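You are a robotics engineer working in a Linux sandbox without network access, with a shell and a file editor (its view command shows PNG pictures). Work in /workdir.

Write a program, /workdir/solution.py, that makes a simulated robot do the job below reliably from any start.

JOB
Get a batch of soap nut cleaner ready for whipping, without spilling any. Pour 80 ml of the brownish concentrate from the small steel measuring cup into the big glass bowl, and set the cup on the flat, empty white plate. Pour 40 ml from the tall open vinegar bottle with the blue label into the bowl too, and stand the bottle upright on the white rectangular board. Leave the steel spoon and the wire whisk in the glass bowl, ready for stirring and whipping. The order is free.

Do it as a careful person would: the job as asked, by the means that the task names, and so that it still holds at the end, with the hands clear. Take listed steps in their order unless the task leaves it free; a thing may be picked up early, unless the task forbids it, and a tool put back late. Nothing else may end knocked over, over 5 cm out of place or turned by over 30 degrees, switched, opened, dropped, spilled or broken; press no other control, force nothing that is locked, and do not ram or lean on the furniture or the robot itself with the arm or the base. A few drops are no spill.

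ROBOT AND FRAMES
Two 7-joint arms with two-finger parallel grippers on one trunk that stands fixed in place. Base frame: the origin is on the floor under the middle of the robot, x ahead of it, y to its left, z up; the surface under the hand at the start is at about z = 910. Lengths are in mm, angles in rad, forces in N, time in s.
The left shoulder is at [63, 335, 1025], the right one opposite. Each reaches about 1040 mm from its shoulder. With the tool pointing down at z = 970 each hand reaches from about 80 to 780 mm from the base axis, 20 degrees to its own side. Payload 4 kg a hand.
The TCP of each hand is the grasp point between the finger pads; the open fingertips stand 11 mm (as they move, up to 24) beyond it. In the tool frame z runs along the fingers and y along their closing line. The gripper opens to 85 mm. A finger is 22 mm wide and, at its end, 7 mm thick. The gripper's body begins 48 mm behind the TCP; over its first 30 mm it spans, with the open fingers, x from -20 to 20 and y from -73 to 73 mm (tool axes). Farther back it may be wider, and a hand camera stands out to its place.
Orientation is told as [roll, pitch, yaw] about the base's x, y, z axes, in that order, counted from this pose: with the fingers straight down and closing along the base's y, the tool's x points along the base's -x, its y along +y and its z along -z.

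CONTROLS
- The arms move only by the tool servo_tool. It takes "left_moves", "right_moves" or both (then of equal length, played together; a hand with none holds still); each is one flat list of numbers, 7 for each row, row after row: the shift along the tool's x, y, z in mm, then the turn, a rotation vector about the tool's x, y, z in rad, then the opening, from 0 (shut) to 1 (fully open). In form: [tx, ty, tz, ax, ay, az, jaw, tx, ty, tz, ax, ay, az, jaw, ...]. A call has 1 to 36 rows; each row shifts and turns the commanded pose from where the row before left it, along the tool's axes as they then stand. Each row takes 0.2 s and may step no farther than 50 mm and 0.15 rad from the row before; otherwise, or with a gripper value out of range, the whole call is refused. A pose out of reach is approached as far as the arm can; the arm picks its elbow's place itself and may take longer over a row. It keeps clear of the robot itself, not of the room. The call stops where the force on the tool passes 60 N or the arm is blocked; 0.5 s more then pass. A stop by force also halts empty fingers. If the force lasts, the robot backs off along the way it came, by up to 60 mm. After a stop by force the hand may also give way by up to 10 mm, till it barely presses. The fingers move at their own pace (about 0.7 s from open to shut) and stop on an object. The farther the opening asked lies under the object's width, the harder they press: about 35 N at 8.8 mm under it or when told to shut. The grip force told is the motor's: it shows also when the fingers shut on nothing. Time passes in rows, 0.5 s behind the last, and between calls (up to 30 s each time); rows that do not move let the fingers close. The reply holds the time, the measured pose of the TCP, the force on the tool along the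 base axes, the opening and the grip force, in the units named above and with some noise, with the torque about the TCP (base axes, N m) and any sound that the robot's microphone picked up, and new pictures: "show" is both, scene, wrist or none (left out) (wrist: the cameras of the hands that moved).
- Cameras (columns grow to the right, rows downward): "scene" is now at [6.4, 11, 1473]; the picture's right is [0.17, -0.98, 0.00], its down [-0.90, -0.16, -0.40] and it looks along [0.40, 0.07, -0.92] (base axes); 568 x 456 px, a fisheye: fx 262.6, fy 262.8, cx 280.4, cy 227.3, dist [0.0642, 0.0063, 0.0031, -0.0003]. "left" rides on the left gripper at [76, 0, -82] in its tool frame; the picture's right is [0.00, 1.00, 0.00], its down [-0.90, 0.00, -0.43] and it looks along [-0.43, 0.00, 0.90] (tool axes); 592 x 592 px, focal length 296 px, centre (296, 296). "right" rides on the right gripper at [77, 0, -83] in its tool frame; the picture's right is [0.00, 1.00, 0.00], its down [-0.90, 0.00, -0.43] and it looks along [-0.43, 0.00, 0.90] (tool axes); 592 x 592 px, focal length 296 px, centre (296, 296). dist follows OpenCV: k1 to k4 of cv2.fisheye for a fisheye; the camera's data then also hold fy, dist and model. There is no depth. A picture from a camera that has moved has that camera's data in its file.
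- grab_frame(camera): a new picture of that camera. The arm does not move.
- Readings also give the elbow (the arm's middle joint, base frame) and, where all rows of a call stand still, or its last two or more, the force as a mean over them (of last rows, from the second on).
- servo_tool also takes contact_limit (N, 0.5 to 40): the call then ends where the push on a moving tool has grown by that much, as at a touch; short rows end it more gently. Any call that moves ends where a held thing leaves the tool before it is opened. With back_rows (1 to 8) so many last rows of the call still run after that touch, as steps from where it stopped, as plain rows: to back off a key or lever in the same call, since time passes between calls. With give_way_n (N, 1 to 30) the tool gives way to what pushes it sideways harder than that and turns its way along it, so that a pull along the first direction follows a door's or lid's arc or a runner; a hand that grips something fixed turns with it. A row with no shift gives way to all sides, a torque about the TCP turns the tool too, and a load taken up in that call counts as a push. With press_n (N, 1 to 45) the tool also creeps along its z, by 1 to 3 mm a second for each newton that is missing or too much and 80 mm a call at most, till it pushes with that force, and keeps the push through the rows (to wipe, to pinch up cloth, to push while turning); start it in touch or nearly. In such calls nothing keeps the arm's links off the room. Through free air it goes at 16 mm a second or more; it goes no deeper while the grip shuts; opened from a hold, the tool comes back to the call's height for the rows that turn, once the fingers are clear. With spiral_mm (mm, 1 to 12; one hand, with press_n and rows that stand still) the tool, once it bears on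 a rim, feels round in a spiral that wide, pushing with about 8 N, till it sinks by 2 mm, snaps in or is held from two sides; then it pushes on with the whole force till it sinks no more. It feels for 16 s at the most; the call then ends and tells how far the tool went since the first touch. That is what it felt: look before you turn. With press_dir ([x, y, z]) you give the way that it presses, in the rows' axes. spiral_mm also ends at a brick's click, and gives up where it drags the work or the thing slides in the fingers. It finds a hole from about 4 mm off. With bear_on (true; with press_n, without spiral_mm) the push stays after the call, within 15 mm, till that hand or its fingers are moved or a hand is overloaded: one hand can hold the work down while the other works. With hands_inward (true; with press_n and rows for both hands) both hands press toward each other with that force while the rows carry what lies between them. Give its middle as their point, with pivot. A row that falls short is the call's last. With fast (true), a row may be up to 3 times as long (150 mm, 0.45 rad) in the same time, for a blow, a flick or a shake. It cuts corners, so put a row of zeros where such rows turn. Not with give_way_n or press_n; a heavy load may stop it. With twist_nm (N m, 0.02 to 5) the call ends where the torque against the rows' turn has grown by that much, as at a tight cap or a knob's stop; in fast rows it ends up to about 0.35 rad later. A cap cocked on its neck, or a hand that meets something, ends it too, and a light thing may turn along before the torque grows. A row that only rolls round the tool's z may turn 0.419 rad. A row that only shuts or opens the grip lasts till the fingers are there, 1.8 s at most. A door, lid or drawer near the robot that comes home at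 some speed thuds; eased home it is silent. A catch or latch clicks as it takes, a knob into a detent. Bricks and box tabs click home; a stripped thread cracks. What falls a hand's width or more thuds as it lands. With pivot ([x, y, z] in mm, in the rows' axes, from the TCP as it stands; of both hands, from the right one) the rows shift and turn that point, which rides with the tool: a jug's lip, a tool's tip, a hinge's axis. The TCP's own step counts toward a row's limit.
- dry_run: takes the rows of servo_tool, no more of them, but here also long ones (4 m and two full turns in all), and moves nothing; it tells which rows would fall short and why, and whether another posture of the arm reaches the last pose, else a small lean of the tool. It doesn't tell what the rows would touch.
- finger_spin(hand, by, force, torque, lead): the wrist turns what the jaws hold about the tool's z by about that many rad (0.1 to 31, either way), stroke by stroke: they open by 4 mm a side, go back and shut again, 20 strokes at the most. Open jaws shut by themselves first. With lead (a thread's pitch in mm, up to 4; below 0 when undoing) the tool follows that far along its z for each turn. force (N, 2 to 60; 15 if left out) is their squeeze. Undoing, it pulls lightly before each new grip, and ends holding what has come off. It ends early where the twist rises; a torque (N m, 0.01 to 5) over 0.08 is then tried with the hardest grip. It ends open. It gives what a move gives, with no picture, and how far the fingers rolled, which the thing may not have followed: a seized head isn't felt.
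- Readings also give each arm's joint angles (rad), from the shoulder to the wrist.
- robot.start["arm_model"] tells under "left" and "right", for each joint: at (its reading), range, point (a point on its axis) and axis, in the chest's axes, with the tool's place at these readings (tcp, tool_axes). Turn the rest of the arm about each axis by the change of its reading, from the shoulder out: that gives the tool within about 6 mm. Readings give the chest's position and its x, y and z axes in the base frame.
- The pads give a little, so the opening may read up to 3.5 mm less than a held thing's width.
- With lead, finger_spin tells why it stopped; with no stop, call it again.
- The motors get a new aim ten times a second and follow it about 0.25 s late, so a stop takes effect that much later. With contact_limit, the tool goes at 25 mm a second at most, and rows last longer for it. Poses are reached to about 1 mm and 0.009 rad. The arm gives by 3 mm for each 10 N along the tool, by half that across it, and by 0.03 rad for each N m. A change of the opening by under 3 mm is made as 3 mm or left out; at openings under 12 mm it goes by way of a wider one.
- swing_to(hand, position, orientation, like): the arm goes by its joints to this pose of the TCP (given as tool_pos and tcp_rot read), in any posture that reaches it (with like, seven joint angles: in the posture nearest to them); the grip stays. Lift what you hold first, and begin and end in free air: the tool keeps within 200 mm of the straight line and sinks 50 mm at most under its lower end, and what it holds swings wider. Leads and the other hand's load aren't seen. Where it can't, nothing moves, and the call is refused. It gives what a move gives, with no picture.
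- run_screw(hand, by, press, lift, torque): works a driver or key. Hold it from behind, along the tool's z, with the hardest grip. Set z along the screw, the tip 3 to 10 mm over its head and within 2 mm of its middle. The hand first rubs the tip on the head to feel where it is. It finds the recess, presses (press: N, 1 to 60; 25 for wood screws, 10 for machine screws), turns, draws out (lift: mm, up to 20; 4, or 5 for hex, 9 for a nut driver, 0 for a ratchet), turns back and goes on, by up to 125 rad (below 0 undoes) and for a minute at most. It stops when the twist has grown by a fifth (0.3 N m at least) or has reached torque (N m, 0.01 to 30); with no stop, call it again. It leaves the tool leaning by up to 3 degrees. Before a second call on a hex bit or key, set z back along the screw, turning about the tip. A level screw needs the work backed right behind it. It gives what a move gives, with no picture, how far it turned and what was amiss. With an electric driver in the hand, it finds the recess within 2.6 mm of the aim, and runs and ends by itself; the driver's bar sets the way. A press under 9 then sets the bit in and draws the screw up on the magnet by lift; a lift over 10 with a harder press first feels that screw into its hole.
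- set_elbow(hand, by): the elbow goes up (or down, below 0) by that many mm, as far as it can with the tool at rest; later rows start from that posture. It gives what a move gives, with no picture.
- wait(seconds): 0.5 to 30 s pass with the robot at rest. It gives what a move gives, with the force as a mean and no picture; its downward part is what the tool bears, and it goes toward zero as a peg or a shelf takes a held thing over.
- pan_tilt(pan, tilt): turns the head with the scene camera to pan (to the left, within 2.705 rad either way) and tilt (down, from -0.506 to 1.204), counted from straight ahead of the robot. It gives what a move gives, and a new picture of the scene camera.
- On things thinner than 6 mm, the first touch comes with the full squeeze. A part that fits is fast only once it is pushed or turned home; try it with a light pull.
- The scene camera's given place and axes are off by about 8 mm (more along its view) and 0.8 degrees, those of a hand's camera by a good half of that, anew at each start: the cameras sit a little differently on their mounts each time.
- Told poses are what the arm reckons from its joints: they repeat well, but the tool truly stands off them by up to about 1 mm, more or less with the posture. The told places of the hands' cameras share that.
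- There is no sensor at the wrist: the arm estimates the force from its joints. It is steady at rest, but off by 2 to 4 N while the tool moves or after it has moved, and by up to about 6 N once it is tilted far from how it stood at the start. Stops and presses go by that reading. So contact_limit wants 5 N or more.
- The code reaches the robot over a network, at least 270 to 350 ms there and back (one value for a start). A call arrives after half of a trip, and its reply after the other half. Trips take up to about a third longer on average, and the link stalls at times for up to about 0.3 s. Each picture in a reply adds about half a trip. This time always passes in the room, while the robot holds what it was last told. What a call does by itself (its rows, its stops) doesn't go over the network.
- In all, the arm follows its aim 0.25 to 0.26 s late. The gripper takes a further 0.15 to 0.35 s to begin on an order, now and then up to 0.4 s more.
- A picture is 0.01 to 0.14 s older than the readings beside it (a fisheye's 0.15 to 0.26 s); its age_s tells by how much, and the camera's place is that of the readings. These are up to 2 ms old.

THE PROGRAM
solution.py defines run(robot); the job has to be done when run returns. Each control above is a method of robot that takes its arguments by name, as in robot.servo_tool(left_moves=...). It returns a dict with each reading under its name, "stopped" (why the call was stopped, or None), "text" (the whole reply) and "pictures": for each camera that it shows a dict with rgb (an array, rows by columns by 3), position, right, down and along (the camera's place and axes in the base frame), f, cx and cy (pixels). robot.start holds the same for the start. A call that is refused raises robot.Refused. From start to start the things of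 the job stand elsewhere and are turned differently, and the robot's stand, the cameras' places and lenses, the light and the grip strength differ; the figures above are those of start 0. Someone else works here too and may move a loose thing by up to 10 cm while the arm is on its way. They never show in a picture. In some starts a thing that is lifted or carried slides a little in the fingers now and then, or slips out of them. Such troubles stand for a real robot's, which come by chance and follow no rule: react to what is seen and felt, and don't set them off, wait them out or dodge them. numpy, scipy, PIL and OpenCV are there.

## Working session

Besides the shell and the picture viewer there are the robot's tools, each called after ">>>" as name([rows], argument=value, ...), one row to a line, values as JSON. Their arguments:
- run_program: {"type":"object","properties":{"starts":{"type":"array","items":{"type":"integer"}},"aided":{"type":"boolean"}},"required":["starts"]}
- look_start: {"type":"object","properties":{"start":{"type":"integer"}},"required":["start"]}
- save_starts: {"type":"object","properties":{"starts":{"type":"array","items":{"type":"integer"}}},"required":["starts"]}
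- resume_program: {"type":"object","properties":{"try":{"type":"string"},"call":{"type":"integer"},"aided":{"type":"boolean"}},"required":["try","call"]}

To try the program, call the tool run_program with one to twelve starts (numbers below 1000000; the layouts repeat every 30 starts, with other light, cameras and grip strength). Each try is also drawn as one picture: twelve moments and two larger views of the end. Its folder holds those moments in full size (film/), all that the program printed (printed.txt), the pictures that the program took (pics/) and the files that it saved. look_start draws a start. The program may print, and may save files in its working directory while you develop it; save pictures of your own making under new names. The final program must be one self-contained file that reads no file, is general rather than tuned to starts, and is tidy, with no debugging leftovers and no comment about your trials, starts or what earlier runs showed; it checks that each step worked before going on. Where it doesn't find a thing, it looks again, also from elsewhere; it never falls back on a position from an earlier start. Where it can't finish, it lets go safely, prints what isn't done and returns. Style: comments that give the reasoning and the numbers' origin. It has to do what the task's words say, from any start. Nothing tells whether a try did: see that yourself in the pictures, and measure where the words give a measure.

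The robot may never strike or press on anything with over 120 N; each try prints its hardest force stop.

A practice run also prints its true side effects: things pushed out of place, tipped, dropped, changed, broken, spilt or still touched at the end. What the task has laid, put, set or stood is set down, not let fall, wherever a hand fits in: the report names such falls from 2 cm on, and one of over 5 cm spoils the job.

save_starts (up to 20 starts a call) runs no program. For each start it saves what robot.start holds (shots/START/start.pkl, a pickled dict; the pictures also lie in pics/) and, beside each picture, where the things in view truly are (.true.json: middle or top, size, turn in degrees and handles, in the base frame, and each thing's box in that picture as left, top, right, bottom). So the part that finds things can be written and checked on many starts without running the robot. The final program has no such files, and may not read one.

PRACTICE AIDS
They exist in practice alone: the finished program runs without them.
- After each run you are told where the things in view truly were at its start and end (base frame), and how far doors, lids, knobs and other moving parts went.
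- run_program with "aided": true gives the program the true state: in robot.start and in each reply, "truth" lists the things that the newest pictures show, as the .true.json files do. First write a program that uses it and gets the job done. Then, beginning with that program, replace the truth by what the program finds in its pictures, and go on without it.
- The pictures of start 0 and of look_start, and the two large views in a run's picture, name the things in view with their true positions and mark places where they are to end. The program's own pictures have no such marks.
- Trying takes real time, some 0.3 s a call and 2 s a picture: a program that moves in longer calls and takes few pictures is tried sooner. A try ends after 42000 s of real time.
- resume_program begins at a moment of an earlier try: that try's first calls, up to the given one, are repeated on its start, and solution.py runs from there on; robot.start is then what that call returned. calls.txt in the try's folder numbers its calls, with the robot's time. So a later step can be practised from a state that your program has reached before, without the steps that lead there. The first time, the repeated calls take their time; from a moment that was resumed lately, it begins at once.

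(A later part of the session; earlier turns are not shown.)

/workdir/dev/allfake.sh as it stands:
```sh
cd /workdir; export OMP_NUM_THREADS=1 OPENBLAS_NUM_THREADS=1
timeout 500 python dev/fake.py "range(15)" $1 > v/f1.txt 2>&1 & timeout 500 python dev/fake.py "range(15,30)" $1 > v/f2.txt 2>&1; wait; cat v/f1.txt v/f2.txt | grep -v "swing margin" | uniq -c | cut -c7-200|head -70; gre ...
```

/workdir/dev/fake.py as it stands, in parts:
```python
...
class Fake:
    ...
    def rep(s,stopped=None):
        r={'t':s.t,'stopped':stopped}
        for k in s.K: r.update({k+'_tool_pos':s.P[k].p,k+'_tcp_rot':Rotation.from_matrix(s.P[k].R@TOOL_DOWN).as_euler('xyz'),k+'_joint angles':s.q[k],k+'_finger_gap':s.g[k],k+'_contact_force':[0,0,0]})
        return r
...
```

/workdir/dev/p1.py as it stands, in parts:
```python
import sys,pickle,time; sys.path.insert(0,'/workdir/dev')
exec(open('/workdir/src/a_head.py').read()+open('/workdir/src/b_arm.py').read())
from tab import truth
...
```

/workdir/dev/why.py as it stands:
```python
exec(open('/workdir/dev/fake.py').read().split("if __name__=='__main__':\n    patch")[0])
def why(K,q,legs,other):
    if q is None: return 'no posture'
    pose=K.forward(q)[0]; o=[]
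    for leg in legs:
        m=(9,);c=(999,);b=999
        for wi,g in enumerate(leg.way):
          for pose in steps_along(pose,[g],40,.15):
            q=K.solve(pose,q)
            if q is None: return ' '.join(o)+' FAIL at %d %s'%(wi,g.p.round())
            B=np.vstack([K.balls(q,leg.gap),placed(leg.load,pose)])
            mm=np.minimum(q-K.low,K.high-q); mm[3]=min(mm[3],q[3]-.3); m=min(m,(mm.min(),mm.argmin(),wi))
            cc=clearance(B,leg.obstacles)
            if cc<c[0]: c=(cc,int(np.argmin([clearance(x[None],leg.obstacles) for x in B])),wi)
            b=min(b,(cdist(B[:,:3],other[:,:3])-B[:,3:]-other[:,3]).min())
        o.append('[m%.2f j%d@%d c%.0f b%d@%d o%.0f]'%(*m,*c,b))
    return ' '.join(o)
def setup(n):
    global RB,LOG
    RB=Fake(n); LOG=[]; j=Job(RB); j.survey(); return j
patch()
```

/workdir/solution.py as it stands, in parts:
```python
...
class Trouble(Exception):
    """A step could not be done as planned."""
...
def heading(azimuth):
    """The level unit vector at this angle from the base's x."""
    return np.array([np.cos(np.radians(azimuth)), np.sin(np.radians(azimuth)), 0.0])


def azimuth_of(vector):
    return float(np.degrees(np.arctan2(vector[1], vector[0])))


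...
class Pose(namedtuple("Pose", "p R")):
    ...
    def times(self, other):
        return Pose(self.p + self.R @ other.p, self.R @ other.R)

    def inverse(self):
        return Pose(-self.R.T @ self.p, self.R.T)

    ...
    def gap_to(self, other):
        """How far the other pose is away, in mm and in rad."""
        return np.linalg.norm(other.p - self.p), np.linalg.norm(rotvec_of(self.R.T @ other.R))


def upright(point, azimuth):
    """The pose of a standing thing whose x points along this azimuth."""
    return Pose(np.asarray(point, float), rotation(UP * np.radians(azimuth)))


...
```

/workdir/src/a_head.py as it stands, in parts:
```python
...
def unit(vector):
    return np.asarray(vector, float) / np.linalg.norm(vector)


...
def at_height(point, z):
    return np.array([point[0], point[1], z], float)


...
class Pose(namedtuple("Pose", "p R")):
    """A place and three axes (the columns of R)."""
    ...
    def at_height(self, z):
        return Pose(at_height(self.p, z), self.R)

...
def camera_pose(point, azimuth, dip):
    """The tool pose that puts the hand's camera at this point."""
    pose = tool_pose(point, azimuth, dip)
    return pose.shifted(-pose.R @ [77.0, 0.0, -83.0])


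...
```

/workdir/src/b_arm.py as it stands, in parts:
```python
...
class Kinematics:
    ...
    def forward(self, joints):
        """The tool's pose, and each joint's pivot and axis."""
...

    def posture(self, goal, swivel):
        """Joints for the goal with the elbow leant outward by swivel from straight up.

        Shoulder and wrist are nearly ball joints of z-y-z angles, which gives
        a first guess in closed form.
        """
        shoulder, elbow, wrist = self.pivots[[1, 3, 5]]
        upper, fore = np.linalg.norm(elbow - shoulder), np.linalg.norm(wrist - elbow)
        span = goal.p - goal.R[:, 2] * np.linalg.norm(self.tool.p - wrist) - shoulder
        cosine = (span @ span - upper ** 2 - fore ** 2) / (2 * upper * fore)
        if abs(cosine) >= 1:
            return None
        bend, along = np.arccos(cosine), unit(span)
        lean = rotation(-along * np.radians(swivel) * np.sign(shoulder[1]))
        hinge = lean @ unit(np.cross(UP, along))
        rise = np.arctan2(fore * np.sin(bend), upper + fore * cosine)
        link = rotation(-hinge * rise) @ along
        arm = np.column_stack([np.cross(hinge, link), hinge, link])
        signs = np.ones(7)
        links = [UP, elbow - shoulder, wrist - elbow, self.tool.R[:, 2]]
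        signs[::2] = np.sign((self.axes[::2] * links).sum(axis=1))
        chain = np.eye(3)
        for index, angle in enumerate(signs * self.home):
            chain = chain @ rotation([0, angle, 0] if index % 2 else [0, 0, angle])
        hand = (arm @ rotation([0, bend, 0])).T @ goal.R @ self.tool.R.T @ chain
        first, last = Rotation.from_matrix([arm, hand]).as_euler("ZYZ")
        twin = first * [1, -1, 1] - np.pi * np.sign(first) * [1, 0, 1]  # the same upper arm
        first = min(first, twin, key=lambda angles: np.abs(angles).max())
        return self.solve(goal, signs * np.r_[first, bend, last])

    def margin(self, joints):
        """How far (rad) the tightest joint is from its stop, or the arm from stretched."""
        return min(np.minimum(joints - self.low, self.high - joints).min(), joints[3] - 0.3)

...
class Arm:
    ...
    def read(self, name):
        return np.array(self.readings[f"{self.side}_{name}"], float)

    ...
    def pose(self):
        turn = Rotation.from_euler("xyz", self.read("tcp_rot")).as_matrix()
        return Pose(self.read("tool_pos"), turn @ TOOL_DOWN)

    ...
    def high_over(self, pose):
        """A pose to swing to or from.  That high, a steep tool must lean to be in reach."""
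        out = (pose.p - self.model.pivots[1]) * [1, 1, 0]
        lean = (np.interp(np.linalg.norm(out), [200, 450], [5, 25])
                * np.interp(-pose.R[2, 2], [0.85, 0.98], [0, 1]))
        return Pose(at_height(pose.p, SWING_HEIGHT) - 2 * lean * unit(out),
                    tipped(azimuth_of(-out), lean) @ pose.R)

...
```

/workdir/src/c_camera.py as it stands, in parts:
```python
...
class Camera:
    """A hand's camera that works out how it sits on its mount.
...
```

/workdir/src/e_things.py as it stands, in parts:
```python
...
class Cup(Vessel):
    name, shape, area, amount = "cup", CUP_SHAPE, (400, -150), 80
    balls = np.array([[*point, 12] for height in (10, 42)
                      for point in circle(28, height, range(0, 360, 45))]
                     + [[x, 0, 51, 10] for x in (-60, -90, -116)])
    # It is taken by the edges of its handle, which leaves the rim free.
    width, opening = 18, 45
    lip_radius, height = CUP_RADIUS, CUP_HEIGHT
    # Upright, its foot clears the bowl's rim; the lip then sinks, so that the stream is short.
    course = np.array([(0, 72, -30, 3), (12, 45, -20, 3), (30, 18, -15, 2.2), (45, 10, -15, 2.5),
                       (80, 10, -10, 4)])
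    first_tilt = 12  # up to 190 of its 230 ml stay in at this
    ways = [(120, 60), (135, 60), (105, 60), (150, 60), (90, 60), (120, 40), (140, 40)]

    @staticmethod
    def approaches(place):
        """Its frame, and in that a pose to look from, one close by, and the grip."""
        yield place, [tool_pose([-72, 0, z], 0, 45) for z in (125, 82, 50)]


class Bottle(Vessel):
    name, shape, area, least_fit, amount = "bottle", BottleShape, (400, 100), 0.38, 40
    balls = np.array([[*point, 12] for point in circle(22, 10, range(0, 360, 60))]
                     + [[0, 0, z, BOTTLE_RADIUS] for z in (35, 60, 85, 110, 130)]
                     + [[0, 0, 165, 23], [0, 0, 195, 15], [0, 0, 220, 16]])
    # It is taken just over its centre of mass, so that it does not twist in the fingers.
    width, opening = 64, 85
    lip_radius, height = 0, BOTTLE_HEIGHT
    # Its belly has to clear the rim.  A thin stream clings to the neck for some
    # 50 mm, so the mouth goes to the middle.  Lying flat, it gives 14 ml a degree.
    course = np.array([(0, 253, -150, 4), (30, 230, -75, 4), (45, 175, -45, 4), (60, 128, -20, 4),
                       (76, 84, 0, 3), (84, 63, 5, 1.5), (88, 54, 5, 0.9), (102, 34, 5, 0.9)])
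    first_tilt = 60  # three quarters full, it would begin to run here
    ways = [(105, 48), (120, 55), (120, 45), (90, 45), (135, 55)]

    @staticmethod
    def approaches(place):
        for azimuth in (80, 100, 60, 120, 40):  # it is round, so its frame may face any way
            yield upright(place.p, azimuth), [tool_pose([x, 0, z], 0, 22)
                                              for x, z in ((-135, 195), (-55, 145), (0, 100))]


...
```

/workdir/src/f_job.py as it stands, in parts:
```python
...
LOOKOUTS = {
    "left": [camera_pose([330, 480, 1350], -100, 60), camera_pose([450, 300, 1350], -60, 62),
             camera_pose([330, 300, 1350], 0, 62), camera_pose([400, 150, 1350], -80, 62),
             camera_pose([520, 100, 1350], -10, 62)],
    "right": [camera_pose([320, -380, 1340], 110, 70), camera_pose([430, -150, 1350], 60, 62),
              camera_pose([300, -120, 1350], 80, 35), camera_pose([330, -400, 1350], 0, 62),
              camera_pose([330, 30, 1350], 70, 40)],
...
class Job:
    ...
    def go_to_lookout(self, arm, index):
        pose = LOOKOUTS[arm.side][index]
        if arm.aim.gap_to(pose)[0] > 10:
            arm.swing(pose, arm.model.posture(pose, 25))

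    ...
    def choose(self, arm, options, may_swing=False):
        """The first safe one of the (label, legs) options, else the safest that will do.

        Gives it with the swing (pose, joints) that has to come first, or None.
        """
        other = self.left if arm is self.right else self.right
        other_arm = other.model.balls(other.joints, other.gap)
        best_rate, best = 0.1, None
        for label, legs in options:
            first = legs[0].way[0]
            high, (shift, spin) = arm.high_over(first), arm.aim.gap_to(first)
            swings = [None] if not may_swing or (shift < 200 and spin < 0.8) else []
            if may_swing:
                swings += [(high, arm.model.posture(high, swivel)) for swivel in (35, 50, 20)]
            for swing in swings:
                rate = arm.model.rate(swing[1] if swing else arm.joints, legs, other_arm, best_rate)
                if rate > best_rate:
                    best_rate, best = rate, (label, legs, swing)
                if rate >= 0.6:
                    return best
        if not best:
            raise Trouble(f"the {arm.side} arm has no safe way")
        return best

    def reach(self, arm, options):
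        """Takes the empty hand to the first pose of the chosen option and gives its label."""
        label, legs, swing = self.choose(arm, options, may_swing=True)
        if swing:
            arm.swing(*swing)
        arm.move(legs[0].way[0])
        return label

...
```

```bash
cd /workdir; python - <<'EOF'
s=open('src/b_arm.py').read()
s=s.replace('''        twin = first * [1, -1, 1] - np.pi * np.sign(first) * [1, 0, 1]  # the same upper arm
        first = min(first, twin, key=lambda angles: np.abs(angles).max())
''','''        if twin:
            first = first * [1, -1, 1] - np.pi * np.sign(first) * [1, 0, 1]
''').replace("def posture(self, goal, swivel):","def posture(self, goal, swivel, twin=False):").replace("a first guess in closed form.","a first guess in closed form.  Its twin has the first joint half a turn on.")
s=s.replace("- 2 * lean * unit(out),","+ shift * unit(out),").replace('''        return Pose(at_height(pose.p, SWING''','''        shift = max(0, 300 - np.linalg.norm(out)) - 2 * lean  # nor may it be over the shoulder
        return Pose(at_height(pose.p, SWING''')
open('src/b_arm.py','w').write(s)
s=open('src/f_job.py').read()
s=s.replace("swings += [(high, arm.model.posture(high, swivel)) for swivel in (35, 50, 20)]","swings += [(high, arm.model.posture(high, *elbow))\n                           for elbow in ((40, False), (60, False), (20, False), (40, True))]")
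s=s.replace("if rate >= 0.6:","if rate >= 0.65:")
open('src/f_job.py','w').write(s)
s=open('src/e_things.py').read()
s=s.replace("(12, 45, -20, 3), (30, 18, -15, 2.2), (45, 10, -15, 2.5)","(12, 48, -20, 3), (30, 22, -15, 2.2), (45, 12, -12, 2.5)").replace("(80, 10, -10, 4)","(80, 12, -10, 4)").replace("(84, 63, 5, 1.5), (88, 54, 5, 0.9)","(84, 65, 5, 1.5), (88, 56, 5, 0.9)").replace("(76, 84, 0, 3)","(76, 86, 0, 3)")
open('src/e_things.py','w').write(s)
EOF
python - <<'EOF' | grep -v "swing margin"
exec(open('/workdir/dev/why.py').read())
j=setup(0)
for x,y,z,az,dip in ((270,430,1340,10,70),(270,450,1340,25,70),(290,430,1340,20,72),(250,430,1345,20,62),(300,400,1335,15,75)):
    P=camera_pose([x,y,z],az,dip); M=j.left.model; print(P.p,[None if (q:=M.posture(P,sw)) is None else round(float(M.margin(q)),2) for sw in (0,15,25,40,55)],M.posture(P,25),M.forward(M.posture(P,25))[1][3])
EOF
```

```text
[ 226.7   422.36 1235.67] [0.0, 0.11, 0.17, -0.03, 0.27] [ 2.87  0.49 -2.89  1.62  0.    1.67  0.34] [-125.14  260.17 1396.66]
[ 230.15  431.42 1235.67] [-0.18, 0.1, -0.04, 0.19, 0.28] [ 3.1   0.5  -2.89  1.62  0.17  1.65 -0.11] [-138.9   303.06 1395.12]
[ 245.29  413.73 1237.27] [-0.18, -0.0, 0.06, 0.28, 0.24] [-2.99  0.47 -2.85  1.59  0.2   1.68 -0.17] [-127.89  339.95 1401.63]
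[ 222.73  420.07 1235.57] [-0.0, 0.04, 0.07, 0.09, 0.02] [ 2.67  0.6  -2.98  1.72 -0.04  1.55  0.26] [-144.19  206.1  1371.81]
[ 248.91  386.31 1234.9 ] [-0.18, 0.02, 0.23, 0.26, 0.19] [-2.79  0.45 -2.83  1.58  0.22  1.74 -0.25] [-115.11  375.71 1405.11]
```

```bash
cd /workdir; python - <<'EOF'
s=open('src/f_job.py').read()
s=s.replace("camera_pose([330, 480, 1350], -100, 60)","camera_pose([340, 440, 1335], 15, 76)").replace("camera_pose([320, -380, 1340], 110, 70)","camera_pose([340, -440, 1335], -15, 76)")
s=s.replace("camera_pose([330, 300, 1350], 0, 62)","camera_pose([370, 450, 1350], -65, 62)").replace("camera_pose([330, -400, 1350], 0, 62)","camera_pose([420, -300, 1350], 0, 62)")
s=s.replace("arm.model.posture(pose, 25)","arm.model.posture(pose, 30)")
open('src/f_job.py','w').write(s)
EOF
bash dev/allfake.sh
```

```text
1 0 t=202
1 1 t=204 take-cup:0.60#14(1s) take-bottle:0.81#31(1s) take-whisk:0.53#36(1s)
1 2 t=205 take-spoon:1.00#5(0s) do_utensil-spoon:1.00#5(0s)
1 3 t=207 take-bottle:0.81#11(0s)
1 4 t=206 take-bottle:0.81#11(0s)
1 5 t=201 take-cup:0.60#14(1s) pour-cup:0.74#2(0s) take-whisk:0.53#36(1s)
1 6 t=203 take-bottle:0.81#11(0s) take-spoon:1.00#5(1s) do_utensil-spoon:1.00#5(0s)
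1 7 t=203
1 8 t=205 take-spoon:0.86#2(0s) do_utensil-spoon:0.86#2(0s)
1 9 t=207 take-spoon:0.83#2(0s) do_utensil-spoon:0.90#2(0s)
1 10 t=202 take-bottle:0.81#11(0s) take-spoon:0.70#33(2s) do_utensil-spoon:0.70#3(0s)
1 11 t=207 take-spoon:1.00#5(0s) do_utensil-spoon:1.00#5(0s)
1 12 t=205 take-spoon:0.86#2(0s) do_utensil-spoon:0.86#2(0s)
1 13 t=202 take-bottle:0.81#11(0s) take-spoon:1.00#5(0s) do_utensil-spoon:1.00#5(0s)
1 14 t=206 take-cup:0.54#14(1s) pour-cup:0.74#2(0s) take-spoon:0.69#2(0s) do_utensil-spoon:1.00#2(0s) take-whisk:0.68#13(1s)
1 15 t=206 take-cup:0.60#14(1s) take-bottle:0.73#11(0s) stand-bottle:1.00#3(0s)
1 16 t=203 take-cup:0.60#14(1s) take-bottle:0.81#31(1s)
1 17 t=206 take-cup:0.60#14(0s) take-bottle:0.81#11(0s) take-spoon:0.78#2(0s) do_utensil-spoon:1.00#2(0s) take-whisk:0.53#36(1s)
1 18 t=204 take-bottle:0.72#11(0s)
1 19 t=204 take-cup:0.54#14(1s) take-bottle:0.79#31(1s) take-whisk:0.68#13(1s)
1 20 t=204 take-cup:0.74#4(0s) pour-cup:0.74#4(0s) stand-bottle:1.00#3(0s) take-whisk:0.41#36(1s) do_utensil-whisk:0.72#3(0s)
1    unreachable right [ 244.37 -617.66 1175.5 ] [-1.84  0.66 -1.06  1.09 -0.15  2.06  1.95]
1 Trouble: the right arm ended 94 mm short (blocked).
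1    unreachable right [ 244.37 -617.66 1175.5 ] [-1.84  0.66 -1.06  1.09 -0.15  2.06  1.95]
1 Trouble: the right arm ended 94 mm short (blocked).
1    unreachable right [ 244.37 -617.66 1175.5 ] [-1.84  0.66 -1.06  1.09 -0.15  2.06  1.95]
1 Trouble: the right arm ended 94 mm short (blocked).
1    unreachable right [ 244.37 -617.66 1175.5 ] [-1.84  0.66 -1.06  1.09 -0.15  2.06  1.95]
1 Trouble: the right arm ended 94 mm short (blocked).
1    unreachable right [ 244.37 -617.66 1175.5 ] [-1.84  0.66 -1.06  1.09 -0.15  2.06  1.95]
1 Trouble: the right arm ended 94 mm short (blocked).
1    unreachable right [ 244.37 -617.66 1175.5 ] [-1.84  0.66 -1.06  1.09 -0.15  2.06  1.95]
1 Trouble: the right arm ended 94 mm short (blocked).
1    unreachable right [ 244.37 -617.66 1175.5 ] [-1.84  0.66 -1.06  1.09 -0.15  2.06  1.95]
1 Trouble: the right arm ended 94 mm short (blocked).
1    unreachable right [ 244.37 -617.66 1175.5 ] [-1.84  0.66 -1.06  1.09 -0.15  2.06  1.95]
1 Trouble: the right arm ended 94 mm short (blocked).
1    unreachable right [ 244.37 -617.66 1175.5 ] [-1.84  0.66 -1.06  1.09 -0.15  2.06  1.95]
1 Trouble: the right arm ended 94 mm short (blocked).
1    unreachable right [ 244.37 -617.66 1175.5 ] [-1.84  0.66 -1.06  1.09 -0.15  2.06  1.95]
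1 Trouble: the right arm ended 94 mm short (blocked).
1 Not done: the bottle is not in its place.
1 Not done: the spoon is not in its place.
1 Not done: the whisk is not in its place.
1 Not done: only 0 of 40 ml came from the bottle.
1 21 t=95 take-cup:0.74#4(0s) pour-cup:0.74#4(0s) take-bottle:0.81#11(0s) take-bottle:0.81#11(0s) take-bottle:0.81#11(0s)
1 22 t=202 take-spoon:0.85#5(0s) do_utensil-spoon:0.85#5(0s)
1 23 t=202 take-cup:0.74#2(0s) pour-cup:0.74#2(0s)
1 24 t=203 take-spoon:1.00#5(0s) do_utensil-spoon:1.00#5(0s)
1 25 t=203 take-bottle:0.68#11(0s)
1 26 t=206 take-spoon:0.88#2(0s) do_utensil-spoon:1.00#2(0s)
1 27 t=207 take-spoon:1.00#6(0s) do_utensil-spoon:1.00#6(0s)
1 28 t=207 take-spoon:0.82#6(0s) do_utensil-spoon:0.94#6(0s)
1 29 t=206 take-cup:0.74#2(0s) pour-cup:0.74#2(0s) stand-bottle:1.00#3(0s) take-spoon:1.00#2(0s) do_utensil-spoon:1.00#2(0s) take-whisk:0.46#36(1s)
```

```bash
cd /workdir; python - <<'EOF'
s=open('src/b_arm.py').read()
s=s.replace("np.interp(-pose.R[2, 2], [0.85, 0.98], [0, 1]))","np.interp(pose.R[:, 2] @ unit(out), [-0.5, 0.1, 0.35], [1.5, 1, 0]))").replace("That high, a steep tool must lean to be in reach.","That high, the wrist can't point the fingers inward.")
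open('src/b_arm.py','w').write(s)
EOF
cat > dev/spy.py <<'EOF'


import time as _time, sys as _sys
_log=open('log.txt','w',buffering=1)
def dbg(*a): print(*a,file=_log)
_N={'cup':'measuring cup','bottle':'vinegar bottle','plate':'side plate','board':'white board','spoon':'spoon','whisk':'whisk'}
class _Spy:
    def __init__(s,robot):
        s._r=robot; s.start=robot.start; s.Refused=robot.Refused; s.T={}; s.n=0; s.t=0; s.t0=_time.time(); s.np=3; s._see(robot.start,'start')
    def _see(s,rep,name):
        s.t=rep.get('t',s.t)
        for t in rep.get('truth') or []:
            if t['name'] not in('measuring cup','glass bowl','side plate','vinegar bottle','white board','spoon','whisk','lid'): continue
            o=s.T.get(t['name']); s.T[t['name']]=t
            if o is None or np.abs(np.r_[np.array(o['centre'])-t['centre'],o['yaw']-t['yaw'],o['tilt']-t['tilt']]).max()>0:
                dbg('  TRUE',s.n,t['name'],t['centre'],t['yaw'],t['tilt'],t.get('foot_top_z'))
    def __getattr__(s,name):
        f=getattr(s._r,name)
        def call(**kw):
            fr=_sys._getframe(1); st=[]
            while fr:
                if isinstance(fr.f_locals.get('self'),Job): st.append(fr.f_code.co_name)
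                fr=fr.f_back
            try: rep=f(**kw)
            except s.Refused as e: dbg('REFUSED',name,st,e); raise
            s.n+=1
            h=kw.get('hand') or ('left' if 'left_moves' in kw else 'right')
            if 'camera' in kw: info=f"{kw['camera']} PIC {s.np}"; s.np+=1
            else: info=f"{h} {rep[h+'_tool_pos']} q{np.round(rep[h+'_joint angles'],1).tolist()} F{rep[h+'_contact_force']} gap {rep[h+'_finger_gap']} {'STOP '+rep['stopped'] if rep['stopped'] else ''} {[l for l in rep['text'].splitlines() if 'sound' in l or 'hear' in l] or ''}".replace(', ',' ')
            dbg(f"CALL {s.n} t={rep.get('t',s.t)} real={_time.time()-s.t0:.0f} {'<'.join(st[:2])} {name} {info}")
            s._see(rep,name); return rep
        return call
_run=run
def run(robot):
    global climb,find_surface,print
    np.set_printoptions(suppress=True,precision=2,linewidth=200)
    S=_Spy(robot); fits=[]; _climb=climb; _fs=find_surface
    def climb(*a): r=_climb(*a); fits.append(r); return r
    def wrap(name):
        f=getattr(Thing,name)
        def g(t,*a,**k):
            fits.clear(); r=f(t,*a,**k); fit,P=max(fits,key=lambda r:r[0]); T=S.T.get(_N[t.name]); e=''
            other=max([0]+[x[0] for x in fits if x[1].gap_to(P)[0]>25 or (x[1].gap_to(P)[1]>.3 and t not in(PLATE,BOARD))])
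            if T:
                az=T['yaw']+{'cup':180,'board':90}.get(t.name,0); d=upright(at_height(T['centre'],910)+(43.5*heading(az) if t is CUP else 0),az).inverse().times(P); e='err %.1f %.1f %.1f'%(*d.p[:2],0 if t in(PLATE,BOTTLE) else azimuth_of(d.R[:,0]))
            dbg('  SEE',name,t.name,'ok' if r else 'NONE','fit %.2f other %.2f'%(fit,other),P.p.round(1),'%.1f'%azimuth_of(P.R[:,0]),e,'pic',S.np-1); return r
        setattr(Thing,name,g)
    wrap('find'); wrap('confirm')
    def find_surface(v):
        r=_fs(v); dbg('  VOL',S.t,r and '%.1f r%.2f %s'%(r.volume,r.roughness,r.middle.round(1)),'tilt',np.round(_sys._getframe(2).f_locals.get('tilt',-1),1)); return r
    _learn=Camera.learn_from
    def learn(c,v): _learn(c,v); dbg('  MOUNT',c.side,c.mount.tolist(),[len(p[1]) for p in c.pairs])
    Camera.learn_from=learn
    _ti=Trouble.__init__
    def ti(s,*a): dbg('TROUBLE',*a); _ti(s,*a)
    Trouble.__init__=ti
    _run(S)
EOF
bash dev/allfake.sh | grep -v " t=20"; cat src/*.py dev/spy.py > solution.py; python -c "import ast;ast.parse(open('solution.py').read())"; wc -l src/*
```

```text
  132 src/a_head.py
  217 src/b_arm.py
  130 src/c_camera.py
  196 src/d_find.py
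  139 src/e_things.py
  417 src/f_job.py
 1231 total
```

>>> run_program(starts=[0,1,2,5,8,11,20,21], aided=true)

```text
start 0: the program ran to its end; ended at 544 s after 312 calls; force stops 0; side effects: none; picture: runs/008_start0/film.png
truly, at the start (base frame, mm): measuring cup middle [350.0, -142.0, 936.0], turned -90.0 degrees; glass bowl middle [635.0, 100.0, 970.0], turned -90.0 degrees; side plate middle [317.0, -391.0, 920.0], turned -108.0 degrees; vinegar bottle middle [393.0, 34.0, 1026.0], turned -117.0 degrees; white board middle [635.0, 100.0, 914.0], turned -88.0 degrees; spoon middle [381.0, 269.0, 919.0], turned -83.0 degrees; whisk middle [280.0, 280.0, 937.0], turned -90.0 degrees; whipping disc middle [497.0, -143.0, 942.0], turned to -0.0 degrees (shut 0.0, open 360.0); blender foot middle [574.0, -143.0, 941.0], turned -90.0 degrees; lid middle [420.0, 450.0, 919.0], turned -90.0 degrees
truly, at the end (base frame, mm): measuring cup middle [352.0, -143.0, 936.0], turned -91.0 degrees; glass bowl middle [635.0, 100.0, 970.0], turned -90.0 degrees; side plate middle [317.0, -391.0, 920.0], turned -108.0 degrees; vinegar bottle middle [530.0, -43.0, 1034.0], turned -130.0 degrees; white board middle [635.0, 100.0, 914.0], turned -88.0 degrees; spoon middle [687.0, 99.0, 985.0], turned -180.0 degrees; whisk middle [644.0, 146.0, 1009.0], turned -109.0 degrees; lid middle [420.0, 450.0, 919.0], turned -90.0 degrees; soap nut middle [541.0, -415.0, 923.0], turned -90.0 degrees; soap nut middle [551.0, -441.0, 922.0], turned -90.0 degrees; soap nut middle [553.0, -402.0, 923.0], turned -90.0 degrees; soap nut middle [561.0, -423.0, 923.0], turned -90.0 degrees; soap nut middle [575.0, -400.0, 923.0], turned -90.0 degrees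; soap nut middle [576.0, -448.0, 922.0], turned -90.0 degrees; soap nut dish middle [580.0, -410.0, 925.0], turned -90.0 degrees; soap nut middle [586.0, -413.0, 923.0], turned -90.0 degrees
truly, parts that move: whipping disc turns from 0 (shut) to 360 (open) degrees: -0 at the start, -0 to -0 on the way, -0 at the end; top drawer slides from 0 (shut) to 635 (open) mm: 0 at the start, 0 to 0 on the way, 0 at the end; blender high speed button slides from 0 (shut) to 3 (open) mm: -0 at the start, -0 to -0 on the way, -0 at the end; blender low speed button slides from 0 (shut) to 3 (open) mm: -0 at the start, -0 to -0 on the way, -0 at the end; spray bottle trigger turns from 0 (shut) to 20 (open) degrees: -0 at the start, -0 to -0 on the way, -0 at the end; second drawer slides from 0 (shut) to 635 (open) mm: 0 at the start, 0 to 0 on the way, 0 at the end
Poured 79 ml from the cup.
Trouble: the plate is not where it was.
Poured 43 ml from the bottle.
Trouble: the plate is not where it was.
Trouble: the plate is not where it was.
Not done: the cup is not in its place.

start 1: the program ran to its end; ended at 551 s after 302 calls; force stops 0; side effects: none; picture: runs/008_start1/film.png
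truly, at the start (base frame, mm): measuring cup middle [300.0, -142.0, 936.0], turned -90.0 degrees; glass bowl middle [585.0, 100.0, 970.0], turned -90.0 degrees; side plate middle [287.0, -455.0, 920.0], turned 85.0 degrees; vinegar bottle middle [234.0, 11.0, 1026.0], turned 26.0 degrees; white board middle [585.0, 100.0, 914.0], turned -88.0 degrees; spoon middle [358.0, 298.0, 919.0], turned 73.0 degrees; whisk middle [230.0, 280.0, 937.0], turned -90.0 degrees; whipping disc middle [447.0, -143.0, 942.0], turned to -0.0 degrees (shut 0.0, open 360.0); blender foot middle [524.0, -143.0, 941.0], turned -90.0 degrees; lid middle [370.0, 450.0, 919.0], turned -90.0 degrees
truly, at the end (base frame, mm): measuring cup middle [304.0, -142.0, 936.0], turned -92.0 degrees; glass bowl middle [585.0, 98.0, 970.0], turned -89.0 degrees; side plate middle [287.0, -455.0, 920.0], turned 85.0 degrees; vinegar bottle middle [480.0, -42.0, 1034.0], turned -34.0 degrees; white board middle [585.0, 100.0, 914.0], turned -88.0 degrees; spoon middle [639.0, 96.0, 986.0], turned -180.0 degrees; whisk middle [590.0, 147.0, 1010.0], turned -112.0 degrees; lid middle [370.0, 450.0, 919.0], turned -90.0 degrees; soap nut middle [491.0, -415.0, 923.0], turned -90.0 degrees; soap nut middle [501.0, -441.0, 922.0], turned -90.0 degrees; soap nut middle [503.0, -402.0, 923.0], turned -90.0 degrees; soap nut middle [511.0, -423.0, 923.0], turned -90.0 degrees; soap nut middle [525.0, -400.0, 923.0], turned -90.0 degrees; soap nut middle [526.0, -448.0, 922.0], turned -90.0 degrees; soap nut dish middle [530.0, -410.0, 925.0], turned -90.0 degrees; soap nut middle [536.0, -413.0, 923.0], turned -90.0 degrees
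truly, parts that move: whipping disc turns from 0 (shut) to 360 (open) degrees: -0 at the start, -0 to -0 on the way, -0 at the end; blender high speed button slides from 0 (shut) to 3 (open) mm: -0 at the start, -0 to -0 on the way, -0 at the end; top drawer slides from 0 (shut) to 635 (open) mm: 0 at the start, 0 to 0 on the way, 0 at the end; blender low speed button slides from 0 (shut) to 3 (open) mm: -0 at the start, -0 to -0 on the way, -0 at the end; spray bottle trigger turns from 0 (shut) to 20 (open) degrees: -0 at the start, -0 to -0 on the way, -0 at the end; second drawer slides from 0 (shut) to 635 (open) mm: 0 at the start, 0 to 0 on the way, 0 at the end
Poured 79 ml from the cup.
Trouble: the right arm ended 93 mm short (stopped in row 30 (right hand): the arm was blocked (forearm on something outside); the commanded pose is now the measured one).
Poured 41 ml from the bottle.
Trouble: the right arm ended 99 mm short (stopped in row 20 (right hand): the arm was blocked (forearm on something outside); the commanded pose is now the measured one).
Trouble: the right arm ended 98 mm short (stopped in row 19 (right hand): the arm was blocked (forearm on something outside); the commanded pose is now the measured one).
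Not done: the cup is not in its place.

start 2: the program ran to its end; ended at 450 s after 274 calls; force stops 0; side effects: none; picture: runs/008_start2/film.png
truly, at the start (base frame, mm): measuring cup middle [400.0, -92.0, 936.0], turned -90.0 degrees; glass bowl middle [685.0, 150.0, 970.0], turned -90.0 degrees; side plate middle [364.0, -453.0, 920.0], turned -105.0 degrees; vinegar bottle middle [394.0, 289.0, 1026.0], turned -109.0 degrees; white board middle [685.0, 150.0, 914.0], turned -88.0 degrees; spoon middle [484.0, 343.0, 919.0], turned 82.0 degrees; whisk middle [337.0, 493.0, 937.0], turned -85.0 degrees; whipping disc middle [547.0, -93.0, 942.0], turned to -0.0 degrees (shut 0.0, open 360.0); lid middle [470.0, 500.0, 919.0], turned -90.0 degrees; blender foot middle [624.0, -93.0, 941.0], turned -90.0 degrees
truly, at the end (base frame, mm): measuring cup middle [400.0, -94.0, 936.0], turned -90.0 degrees; glass bowl middle [685.0, 150.0, 970.0], turned -90.0 degrees; side plate middle [364.0, -453.0, 920.0], turned -105.0 degrees; vinegar bottle middle [581.0, 11.0, 1034.0], turned -124.0 degrees; white board middle [685.0, 150.0, 914.0], turned -88.0 degrees; spoon middle [701.0, 172.0, 973.0], turned -158.0 degrees; whisk middle [685.0, 198.0, 1012.0], turned -116.0 degrees; lid middle [470.0, 500.0, 919.0], turned -90.0 degrees; soap nut middle [591.0, -365.0, 923.0], turned -90.0 degrees; soap nut middle [601.0, -391.0, 922.0], turned -90.0 degrees
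truly, parts that move: whipping disc turns from 0 (shut) to 360 (open) degrees: -0 at the start, -0 to -0 on the way, -0 at the end; spray bottle trigger turns from 0 (shut) to 20 (open) degrees: -0 at the start, -0 to -0 on the way, -0 at the end; top drawer slides from 0 (shut) to 635 (open) mm: 0 at the start, 0 to 0 on the way, 0 at the end; blender high speed button slides from 0 (shut) to 3 (open) mm: -0 at the start, -0 to -0 on the way, -0 at the end; blender low speed button slides from 0 (shut) to 3 (open) mm: -0 at the start, -0 to -0 on the way, -0 at the end; second drawer slides from 0 (shut) to 635 (open) mm: 0 at the start, 0 to 0 on the way, 0 at the end
Poured 80 ml from the cup.
Trouble: the right arm ended 116 mm short (stopped in row 30 (right hand): the arm was blocked (forearm on something outside); the commanded pose is now the measured one).
Poured 41 ml from the bottle.
Trouble: the right arm has no safe way.
Trouble: the right arm has no safe way.
Not done: the cup is not in its place.

start 5: the program ran to its end; ended at 382 s after 218 calls; force stops 0; side effects: spilled 61 ml or g; spilled 61 ml, and the words allow no drop; bowl was pushed out of place; something was spilt; picture: runs/008_start5/film.png
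truly, at the start (base frame, mm): measuring cup middle [300.0, -142.0, 936.0], turned -90.0 degrees; glass bowl middle [585.0, 100.0, 970.0], turned -90.0 degrees; side plate middle [300.0, -280.0, 920.0], turned -90.0 degrees; vinegar bottle middle [382.0, 108.0, 1026.0], turned -102.0 degrees; white board middle [585.0, 100.0, 914.0], turned -88.0 degrees; spoon middle [370.0, 284.0, 919.0], turned -110.0 degrees; whisk middle [230.0, 280.0, 937.0], turned -90.0 degrees; whipping disc middle [447.0, -143.0, 942.0], turned to -0.0 degrees (shut 0.0, open 360.0); blender foot middle [524.0, -143.0, 941.0], turned -90.0 degrees; lid middle [370.0, 450.0, 919.0], turned -90.0 degrees
truly, at the end (base frame, mm): measuring cup middle [300.0, -143.0, 936.0], turned -91.0 degrees; glass bowl middle [642.0, 193.0, 970.0], turned -48.0 degrees; side plate middle [300.0, -280.0, 920.0], turned -90.0 degrees; vinegar bottle middle [480.0, -41.0, 1034.0], turned -115.0 degrees; white board middle [585.0, 100.0, 914.0], turned -88.0 degrees; spoon middle [699.0, 191.0, 987.0], turned 176.0 degrees; whisk middle [651.0, 239.0, 1008.0], turned -107.0 degrees; lid middle [370.0, 450.0, 919.0], turned -90.0 degrees; soap nut middle [491.0, -415.0, 923.0], turned -90.0 degrees; soap nut middle [501.0, -441.0, 922.0], turned -90.0 degrees; soap nut middle [503.0, -402.0, 923.0], turned -90.0 degrees; soap nut middle [511.0, -423.0, 923.0], turned -90.0 degrees; soap nut middle [525.0, -400.0, 923.0], turned -90.0 degrees; soap nut middle [526.0, -448.0, 922.0], turned -90.0 degrees; soap nut dish middle [530.0, -410.0, 925.0], turned -90.0 degrees; soap nut middle [536.0, -413.0, 923.0], turned -90.0 degrees
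truly, parts that move: whipping disc turns from 0 (shut) to 360 (open) degrees: -0 at the start, -0 to -0 on the way, -0 at the end; blender high speed button slides from 0 (shut) to 3 (open) mm: -0 at the start, -0 to -0 on the way, -0 at the end; top drawer slides from 0 (shut) to 635 (open) mm: 0 at the start, 0 to 0 on the way, 0 at the end; blender low speed button slides from 0 (shut) to 3 (open) mm: -0 at the start, -0 to -0 on the way, -0 at the end; spray bottle trigger turns from 0 (shut) to 20 (open) degrees: -0 at the start, -0 to -0 on the way, -0 at the end; second drawer slides from 0 (shut) to 635 (open) mm: 0 at the start, 0 to 0 on the way, 0 at the end
Trouble: the liquid in the bowl can't be seen.
Poured 42 ml from the bottle.
Trouble: the liquid in the bowl can't be seen.
Trouble: the liquid in the bowl can't be seen.
Not done: the cup is not in its place.
Not done: only 0 of 80 ml came from the cup.

start 8: the program ran to its end; ended at 207 s after 117 calls; force stops 0; side effects: spilled 72 ml or g; spilled 72 ml, and the words allow no drop; bowl was pushed out of place; something was spilt; picture: runs/008_start8/film.png
truly, at the start (base frame, mm): measuring cup middle [350.0, -192.0, 936.0], turned -90.0 degrees; glass bowl middle [635.0, 50.0, 970.0], turned -90.0 degrees; side plate middle [372.0, -445.0, 920.0], turned -104.0 degrees; vinegar bottle middle [408.0, 137.0, 1026.0], turned 140.0 degrees; white board middle [635.0, 50.0, 914.0], turned -88.0 degrees; spoon middle [383.0, 240.0, 919.0], turned 0.0 degrees; whisk middle [280.0, 230.0, 937.0], turned -90.0 degrees; whipping disc middle [497.0, -193.0, 942.0], turned to -0.0 degrees (shut 0.0, open 360.0); blender foot middle [574.0, -193.0, 941.0], turned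 -90.0 degrees; lid middle [420.0, 400.0, 919.0], turned -90.0 degrees
truly, at the end (base frame, mm): measuring cup middle [351.0, -192.0, 936.0], turned -90.0 degrees; glass bowl middle [694.0, 144.0, 970.0], turned -57.0 degrees; side plate middle [372.0, -445.0, 920.0], turned -104.0 degrees; vinegar bottle middle [408.0, 137.0, 1026.0], turned 140.0 degrees; white board middle [635.0, 50.0, 914.0], turned -88.0 degrees; spoon middle [383.0, 240.0, 919.0], turned 0.0 degrees; whisk middle [280.0, 230.0, 937.0], turned -90.0 degrees; lid middle [420.0, 400.0, 919.0], turned -90.0 degrees; soap nut middle [541.0, -465.0, 923.0], turned -90.0 degrees; soap nut middle [553.0, -452.0, 923.0], turned -90.0 degrees; soap nut middle [551.0, -491.0, 922.0], turned -90.0 degrees; soap nut middle [561.0, -473.0, 923.0], turned -90.0 degrees; soap nut middle [575.0, -450.0, 923.0], turned -90.0 degrees; whipping disc middle [497.0, -193.0, 942.0], turned to -0.0 degrees (shut 0.0, open 360.0); soap nut dish middle [580.0, -460.0, 925.0], turned -90.0 degrees; soap nut middle [576.0, -498.0, 922.0], turned -90.0 degrees
truly, parts that move: whipping disc turns from 0 (shut) to 360 (open) degrees: -0 at the start, -0 to -0 on the way, -0 at the end; spray bottle trigger turns from 0 (shut) to 20 (open) degrees: -0 at the start, -0 to -0 on the way, -0 at the end; top drawer slides from 0 (shut) to 635 (open) mm: 0 at the start, 0 to 0 on the way, 0 at the end; blender high speed button slides from 0 (shut) to 3 (open) mm: -0 at the start, -0 to -0 on the way, -0 at the end; blender low speed button slides from 0 (shut) to 3 (open) mm: -0 at the start, -0 to -0 on the way, -0 at the end
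Trouble: the liquid in the bowl can't be seen.
Trouble: the liquid in the bowl can't be seen.
Trouble: the left arm has no safe way.
Trouble: the left arm has no safe way.
Trouble: the liquid in the bowl can't be seen.
Trouble: the liquid in the bowl can't be seen.
Trouble: the left arm has no safe way.
Trouble: the left arm has no safe way.
Trouble: the liquid in the bowl can't be seen.
Trouble: the liquid in the bowl can't be seen.
Trouble: the left arm has no safe way.
Trouble: the left arm has no safe way.
Not done: the cup is not in its place.
Not done: the bottle is not in its place.
Not done: the spoon is not in its place.
Not done: the whisk is not in its place.
Not done: only 0 of 80 ml came from the cup.
Not done: only 0 of 40 ml came from the bottle.

start 11: the program ran to its end; ended at 381 s after 190 calls; force stops 0; side effects: spilled 102 ml or g; spilled 102 ml, and the words allow no drop; bowl was pushed out of place; something was spilt; picture: runs/008_start11/film.png
truly, at the start (base frame, mm): measuring cup middle [400.0, -142.0, 936.0], turned -90.0 degrees; glass bowl middle [685.0, 100.0, 970.0], turned -90.0 degrees; side plate middle [369.0, -416.0, 920.0], turned -29.0 degrees; vinegar bottle middle [327.0, 218.0, 1026.0], turned 83.0 degrees; white board middle [685.0, 100.0, 914.0], turned -88.0 degrees; spoon middle [465.0, 206.0, 919.0], turned 63.0 degrees; whisk middle [387.0, 378.0, 937.0], turned -180.0 degrees; whipping disc middle [547.0, -143.0, 942.0], turned to -0.0 degrees (shut 0.0, open 360.0); blender foot middle [624.0, -143.0, 941.0], turned -90.0 degrees
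truly, at the end (base frame, mm): measuring cup middle [400.0, -141.0, 936.0], turned -90.0 degrees; glass bowl middle [735.0, 179.0, 970.0], turned -56.0 degrees; side plate middle [369.0, -416.0, 920.0], turned -29.0 degrees; vinegar bottle middle [328.0, 217.0, 1026.0], turned 82.0 degrees; white board middle [685.0, 100.0, 914.0], turned -88.0 degrees; spoon middle [785.0, 210.0, 987.0], turned -149.0 degrees; whisk middle [742.0, 225.0, 1009.0], turned -107.0 degrees; lid middle [470.0, 450.0, 919.0], turned -90.0 degrees; soap nut middle [591.0, -415.0, 923.0], turned -90.0 degrees; soap nut middle [601.0, -441.0, 922.0], turned -90.0 degrees; soap nut middle [603.0, -402.0, 923.0], turned -90.0 degrees
truly, parts that move: whipping disc turns from 0 (shut) to 360 (open) degrees: -0 at the start, -0 to -0 on the way, -0 at the end; top drawer slides from 0 (shut) to 635 (open) mm: 0 at the start, 0 to 0 on the way, 0 at the end; blender high speed button slides from 0 (shut) to 3 (open) mm: -0 at the start, -0 to -0 on the way, -0 at the end; blender low speed button slides from 0 (shut) to 3 (open) mm: -0 at the start, -0 to -0 on the way, -0 at the end; spray bottle trigger turns from 0 (shut) to 20 (open) degrees: -0 at the start, -0 to -0 on the way, -0 at the end; second drawer slides from 0 (shut) to 635 (open) mm: 0 at the start, 0 to 0 on the way, 0 at the end
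Trouble: the liquid in the bowl can't be seen.
Trouble: the liquid in the bowl can't be seen.
Trouble: the liquid in the bowl can't be seen.
Trouble: the liquid in the bowl can't be seen.
Trouble: the liquid in the bowl can't be seen.
Trouble: the liquid in the bowl can't be seen.
Not done: the cup is not in its place.
Not done: the bottle is not in its place.
Not done: only 0 of 80 ml came from the cup.
Not done: only 0 of 40 ml came from the bottle.

start 20: the program ran to its end; ended at 454 s after 268 calls; force stops 0; side effects: none; picture: runs/008_start20/film.png
truly, at the start (base frame, mm): measuring cup middle [300.0, -192.0, 936.0], turned -90.0 degrees; glass bowl middle [585.0, 50.0, 970.0], turned -90.0 degrees; side plate middle [265.0, -430.0, 920.0], turned 23.0 degrees; vinegar bottle middle [390.0, 31.0, 1026.0], turned 90.0 degrees; white board middle [585.0, 50.0, 914.0], turned -88.0 degrees; spoon middle [353.0, 247.0, 919.0], turned 57.0 degrees; whisk middle [221.0, 181.0, 937.0], turned -81.0 degrees; whipping disc middle [447.0, -193.0, 942.0], turned to -0.0 degrees (shut 0.0, open 360.0); blender foot middle [524.0, -193.0, 941.0], turned -90.0 degrees; lid middle [370.0, 400.0, 919.0], turned -90.0 degrees; soap nut middle [503.0, -452.0, 923.0], turned -90.0 degrees
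truly, at the end (base frame, mm): measuring cup middle [301.0, -193.0, 936.0], turned -91.0 degrees; glass bowl middle [585.0, 50.0, 970.0], turned -90.0 degrees; side plate middle [265.0, -430.0, 920.0], turned 23.0 degrees; vinegar bottle middle [484.0, -84.0, 1034.0], turned 79.0 degrees; white board middle [585.0, 50.0, 914.0], turned -88.0 degrees; spoon middle [638.0, 48.0, 986.0], turned 178.0 degrees; whisk middle [566.0, 94.0, 1009.0], turned -80.0 degrees; lid middle [370.0, 400.0, 919.0], turned -90.0 degrees; soap nut middle [491.0, -465.0, 923.0], turned -90.0 degrees; soap nut middle [503.0, -452.0, 923.0], turned -90.0 degrees; soap nut middle [501.0, -491.0, 922.0], turned -90.0 degrees; soap nut middle [511.0, -473.0, 923.0], turned -90.0 degrees; soap nut middle [525.0, -450.0, 923.0], turned -90.0 degrees; soap nut dish middle [530.0, -460.0, 925.0], turned -90.0 degrees; soap nut middle [536.0, -463.0, 923.0], turned -90.0 degrees; soap nut middle [526.0, -498.0, 922.0], turned -90.0 degrees
truly, parts that move: whipping disc turns from 0 (shut) to 360 (open) degrees: -0 at the start, -0 to -0 on the way, -0 at the end; blender high speed button slides from 0 (shut) to 3 (open) mm: -0 at the start, -0 to -0 on the way, -0 at the end; blender low speed button slides from 0 (shut) to 3 (open) mm: -0 at the start, -0 to -0 on the way, -0 at the end; top drawer slides from 0 (shut) to 635 (open) mm: 0 at the start, 0 to 0 on the way, 0 at the end; spray bottle trigger turns from 0 (shut) to 20 (open) degrees: -0 at the start, -0 to -0 on the way, -0 at the end; second drawer slides from 0 (shut) to 635 (open) mm: 0 at the start, 0 to 0 on the way, 0 at the end
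Poured 80 ml from the cup.
Trouble: the plate is not where it was.
Poured 39 ml from the bottle.
Trouble: the right arm has no safe way.
Trouble: the right arm has no safe way.
Not done: the cup is not in its place.

start 21: the program ran to its end; ended at 546 s after 311 calls; force stops 0; side effects: none; picture: runs/008_start21/film.png
truly, at the start (base frame, mm): measuring cup middle [300.0, -192.0, 936.0], turned -90.0 degrees; glass bowl middle [585.0, 50.0, 970.0], turned -90.0 degrees; side plate middle [269.0, -550.0, 920.0], turned -79.0 degrees; vinegar bottle middle [363.0, 17.0, 1026.0], turned -79.0 degrees; white board middle [585.0, 50.0, 914.0], turned -88.0 degrees; spoon middle [350.0, 184.0, 919.0], turned 66.0 degrees; whisk middle [230.0, 230.0, 937.0], turned -90.0 degrees; whipping disc middle [447.0, -193.0, 942.0], turned to -0.0 degrees (shut 0.0, open 360.0); blender foot middle [524.0, -193.0, 941.0], turned -90.0 degrees; lid middle [370.0, 400.0, 919.0], turned -90.0 degrees
truly, at the end (base frame, mm): measuring cup middle [300.0, -194.0, 936.0], turned -91.0 degrees; glass bowl middle [585.0, 50.0, 970.0], turned -90.0 degrees; side plate middle [269.0, -550.0, 920.0], turned -79.0 degrees; vinegar bottle middle [482.0, -90.0, 1034.0], turned -113.0 degrees; white board middle [585.0, 50.0, 914.0], turned -88.0 degrees; spoon middle [643.0, 51.0, 987.0], turned 180.0 degrees; whisk middle [591.0, 98.0, 1009.0], turned -110.0 degrees; lid middle [370.0, 400.0, 919.0], turned -90.0 degrees; soap nut middle [491.0, -465.0, 923.0], turned -90.0 degrees; soap nut middle [503.0, -452.0, 923.0], turned -90.0 degrees; soap nut middle [501.0, -491.0, 922.0], turned -90.0 degrees; soap nut middle [511.0, -473.0, 923.0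], turned -90.0 degrees; soap nut middle [525.0, -450.0, 923.0], turned -90.0 degrees; soap nut dish middle [530.0, -460.0, 925.0], turned -90.0 degrees; soap nut middle [536.0, -463.0, 923.0], turned -90.0 degrees; soap nut middle [526.0, -498.0, 922.0], turned -90.0 degrees
truly, parts that move: whipping disc turns from 0 (shut) to 360 (open) degrees: -0 at the start, -0 to -0 on the way, -0 at the end; blender high speed button slides from 0 (shut) to 3 (open) mm: -0 at the start, -0 to -0 on the way, -0 at the end; blender low speed button slides from 0 (shut) to 3 (open) mm: -0 at the start, -0 to -0 on the way, -0 at the end; top drawer slides from 0 (shut) to 635 (open) mm: 0 at the start, 0 to 0 on the way, 0 at the end; spray bottle trigger turns from 0 (shut) to 20 (open) degrees: -0 at the start, -0 to -0 on the way, -0 at the end; second drawer slides from 0 (shut) to 635 (open) mm: 0 at the start, 0 to 0 on the way, 0 at the end
Poured 79 ml from the cup.
Trouble: the right arm ended 129 mm short (stopped in row 32 (right hand): the arm was blocked (forearm on something outside); the commanded pose is now the measured one).
Poured 44 ml from the bottle.
Trouble: the right arm ended 121 mm short (stopped in row 19 (right hand): the arm was blocked (forearm on something outside); the commanded pose is now the measured one).
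Trouble: the right arm ended 121 mm short (stopped in row 19 (right hand): the arm was blocked (forearm on something outside); the commanded pose is now the measured one).
Not done: the cup is not in its place.
```

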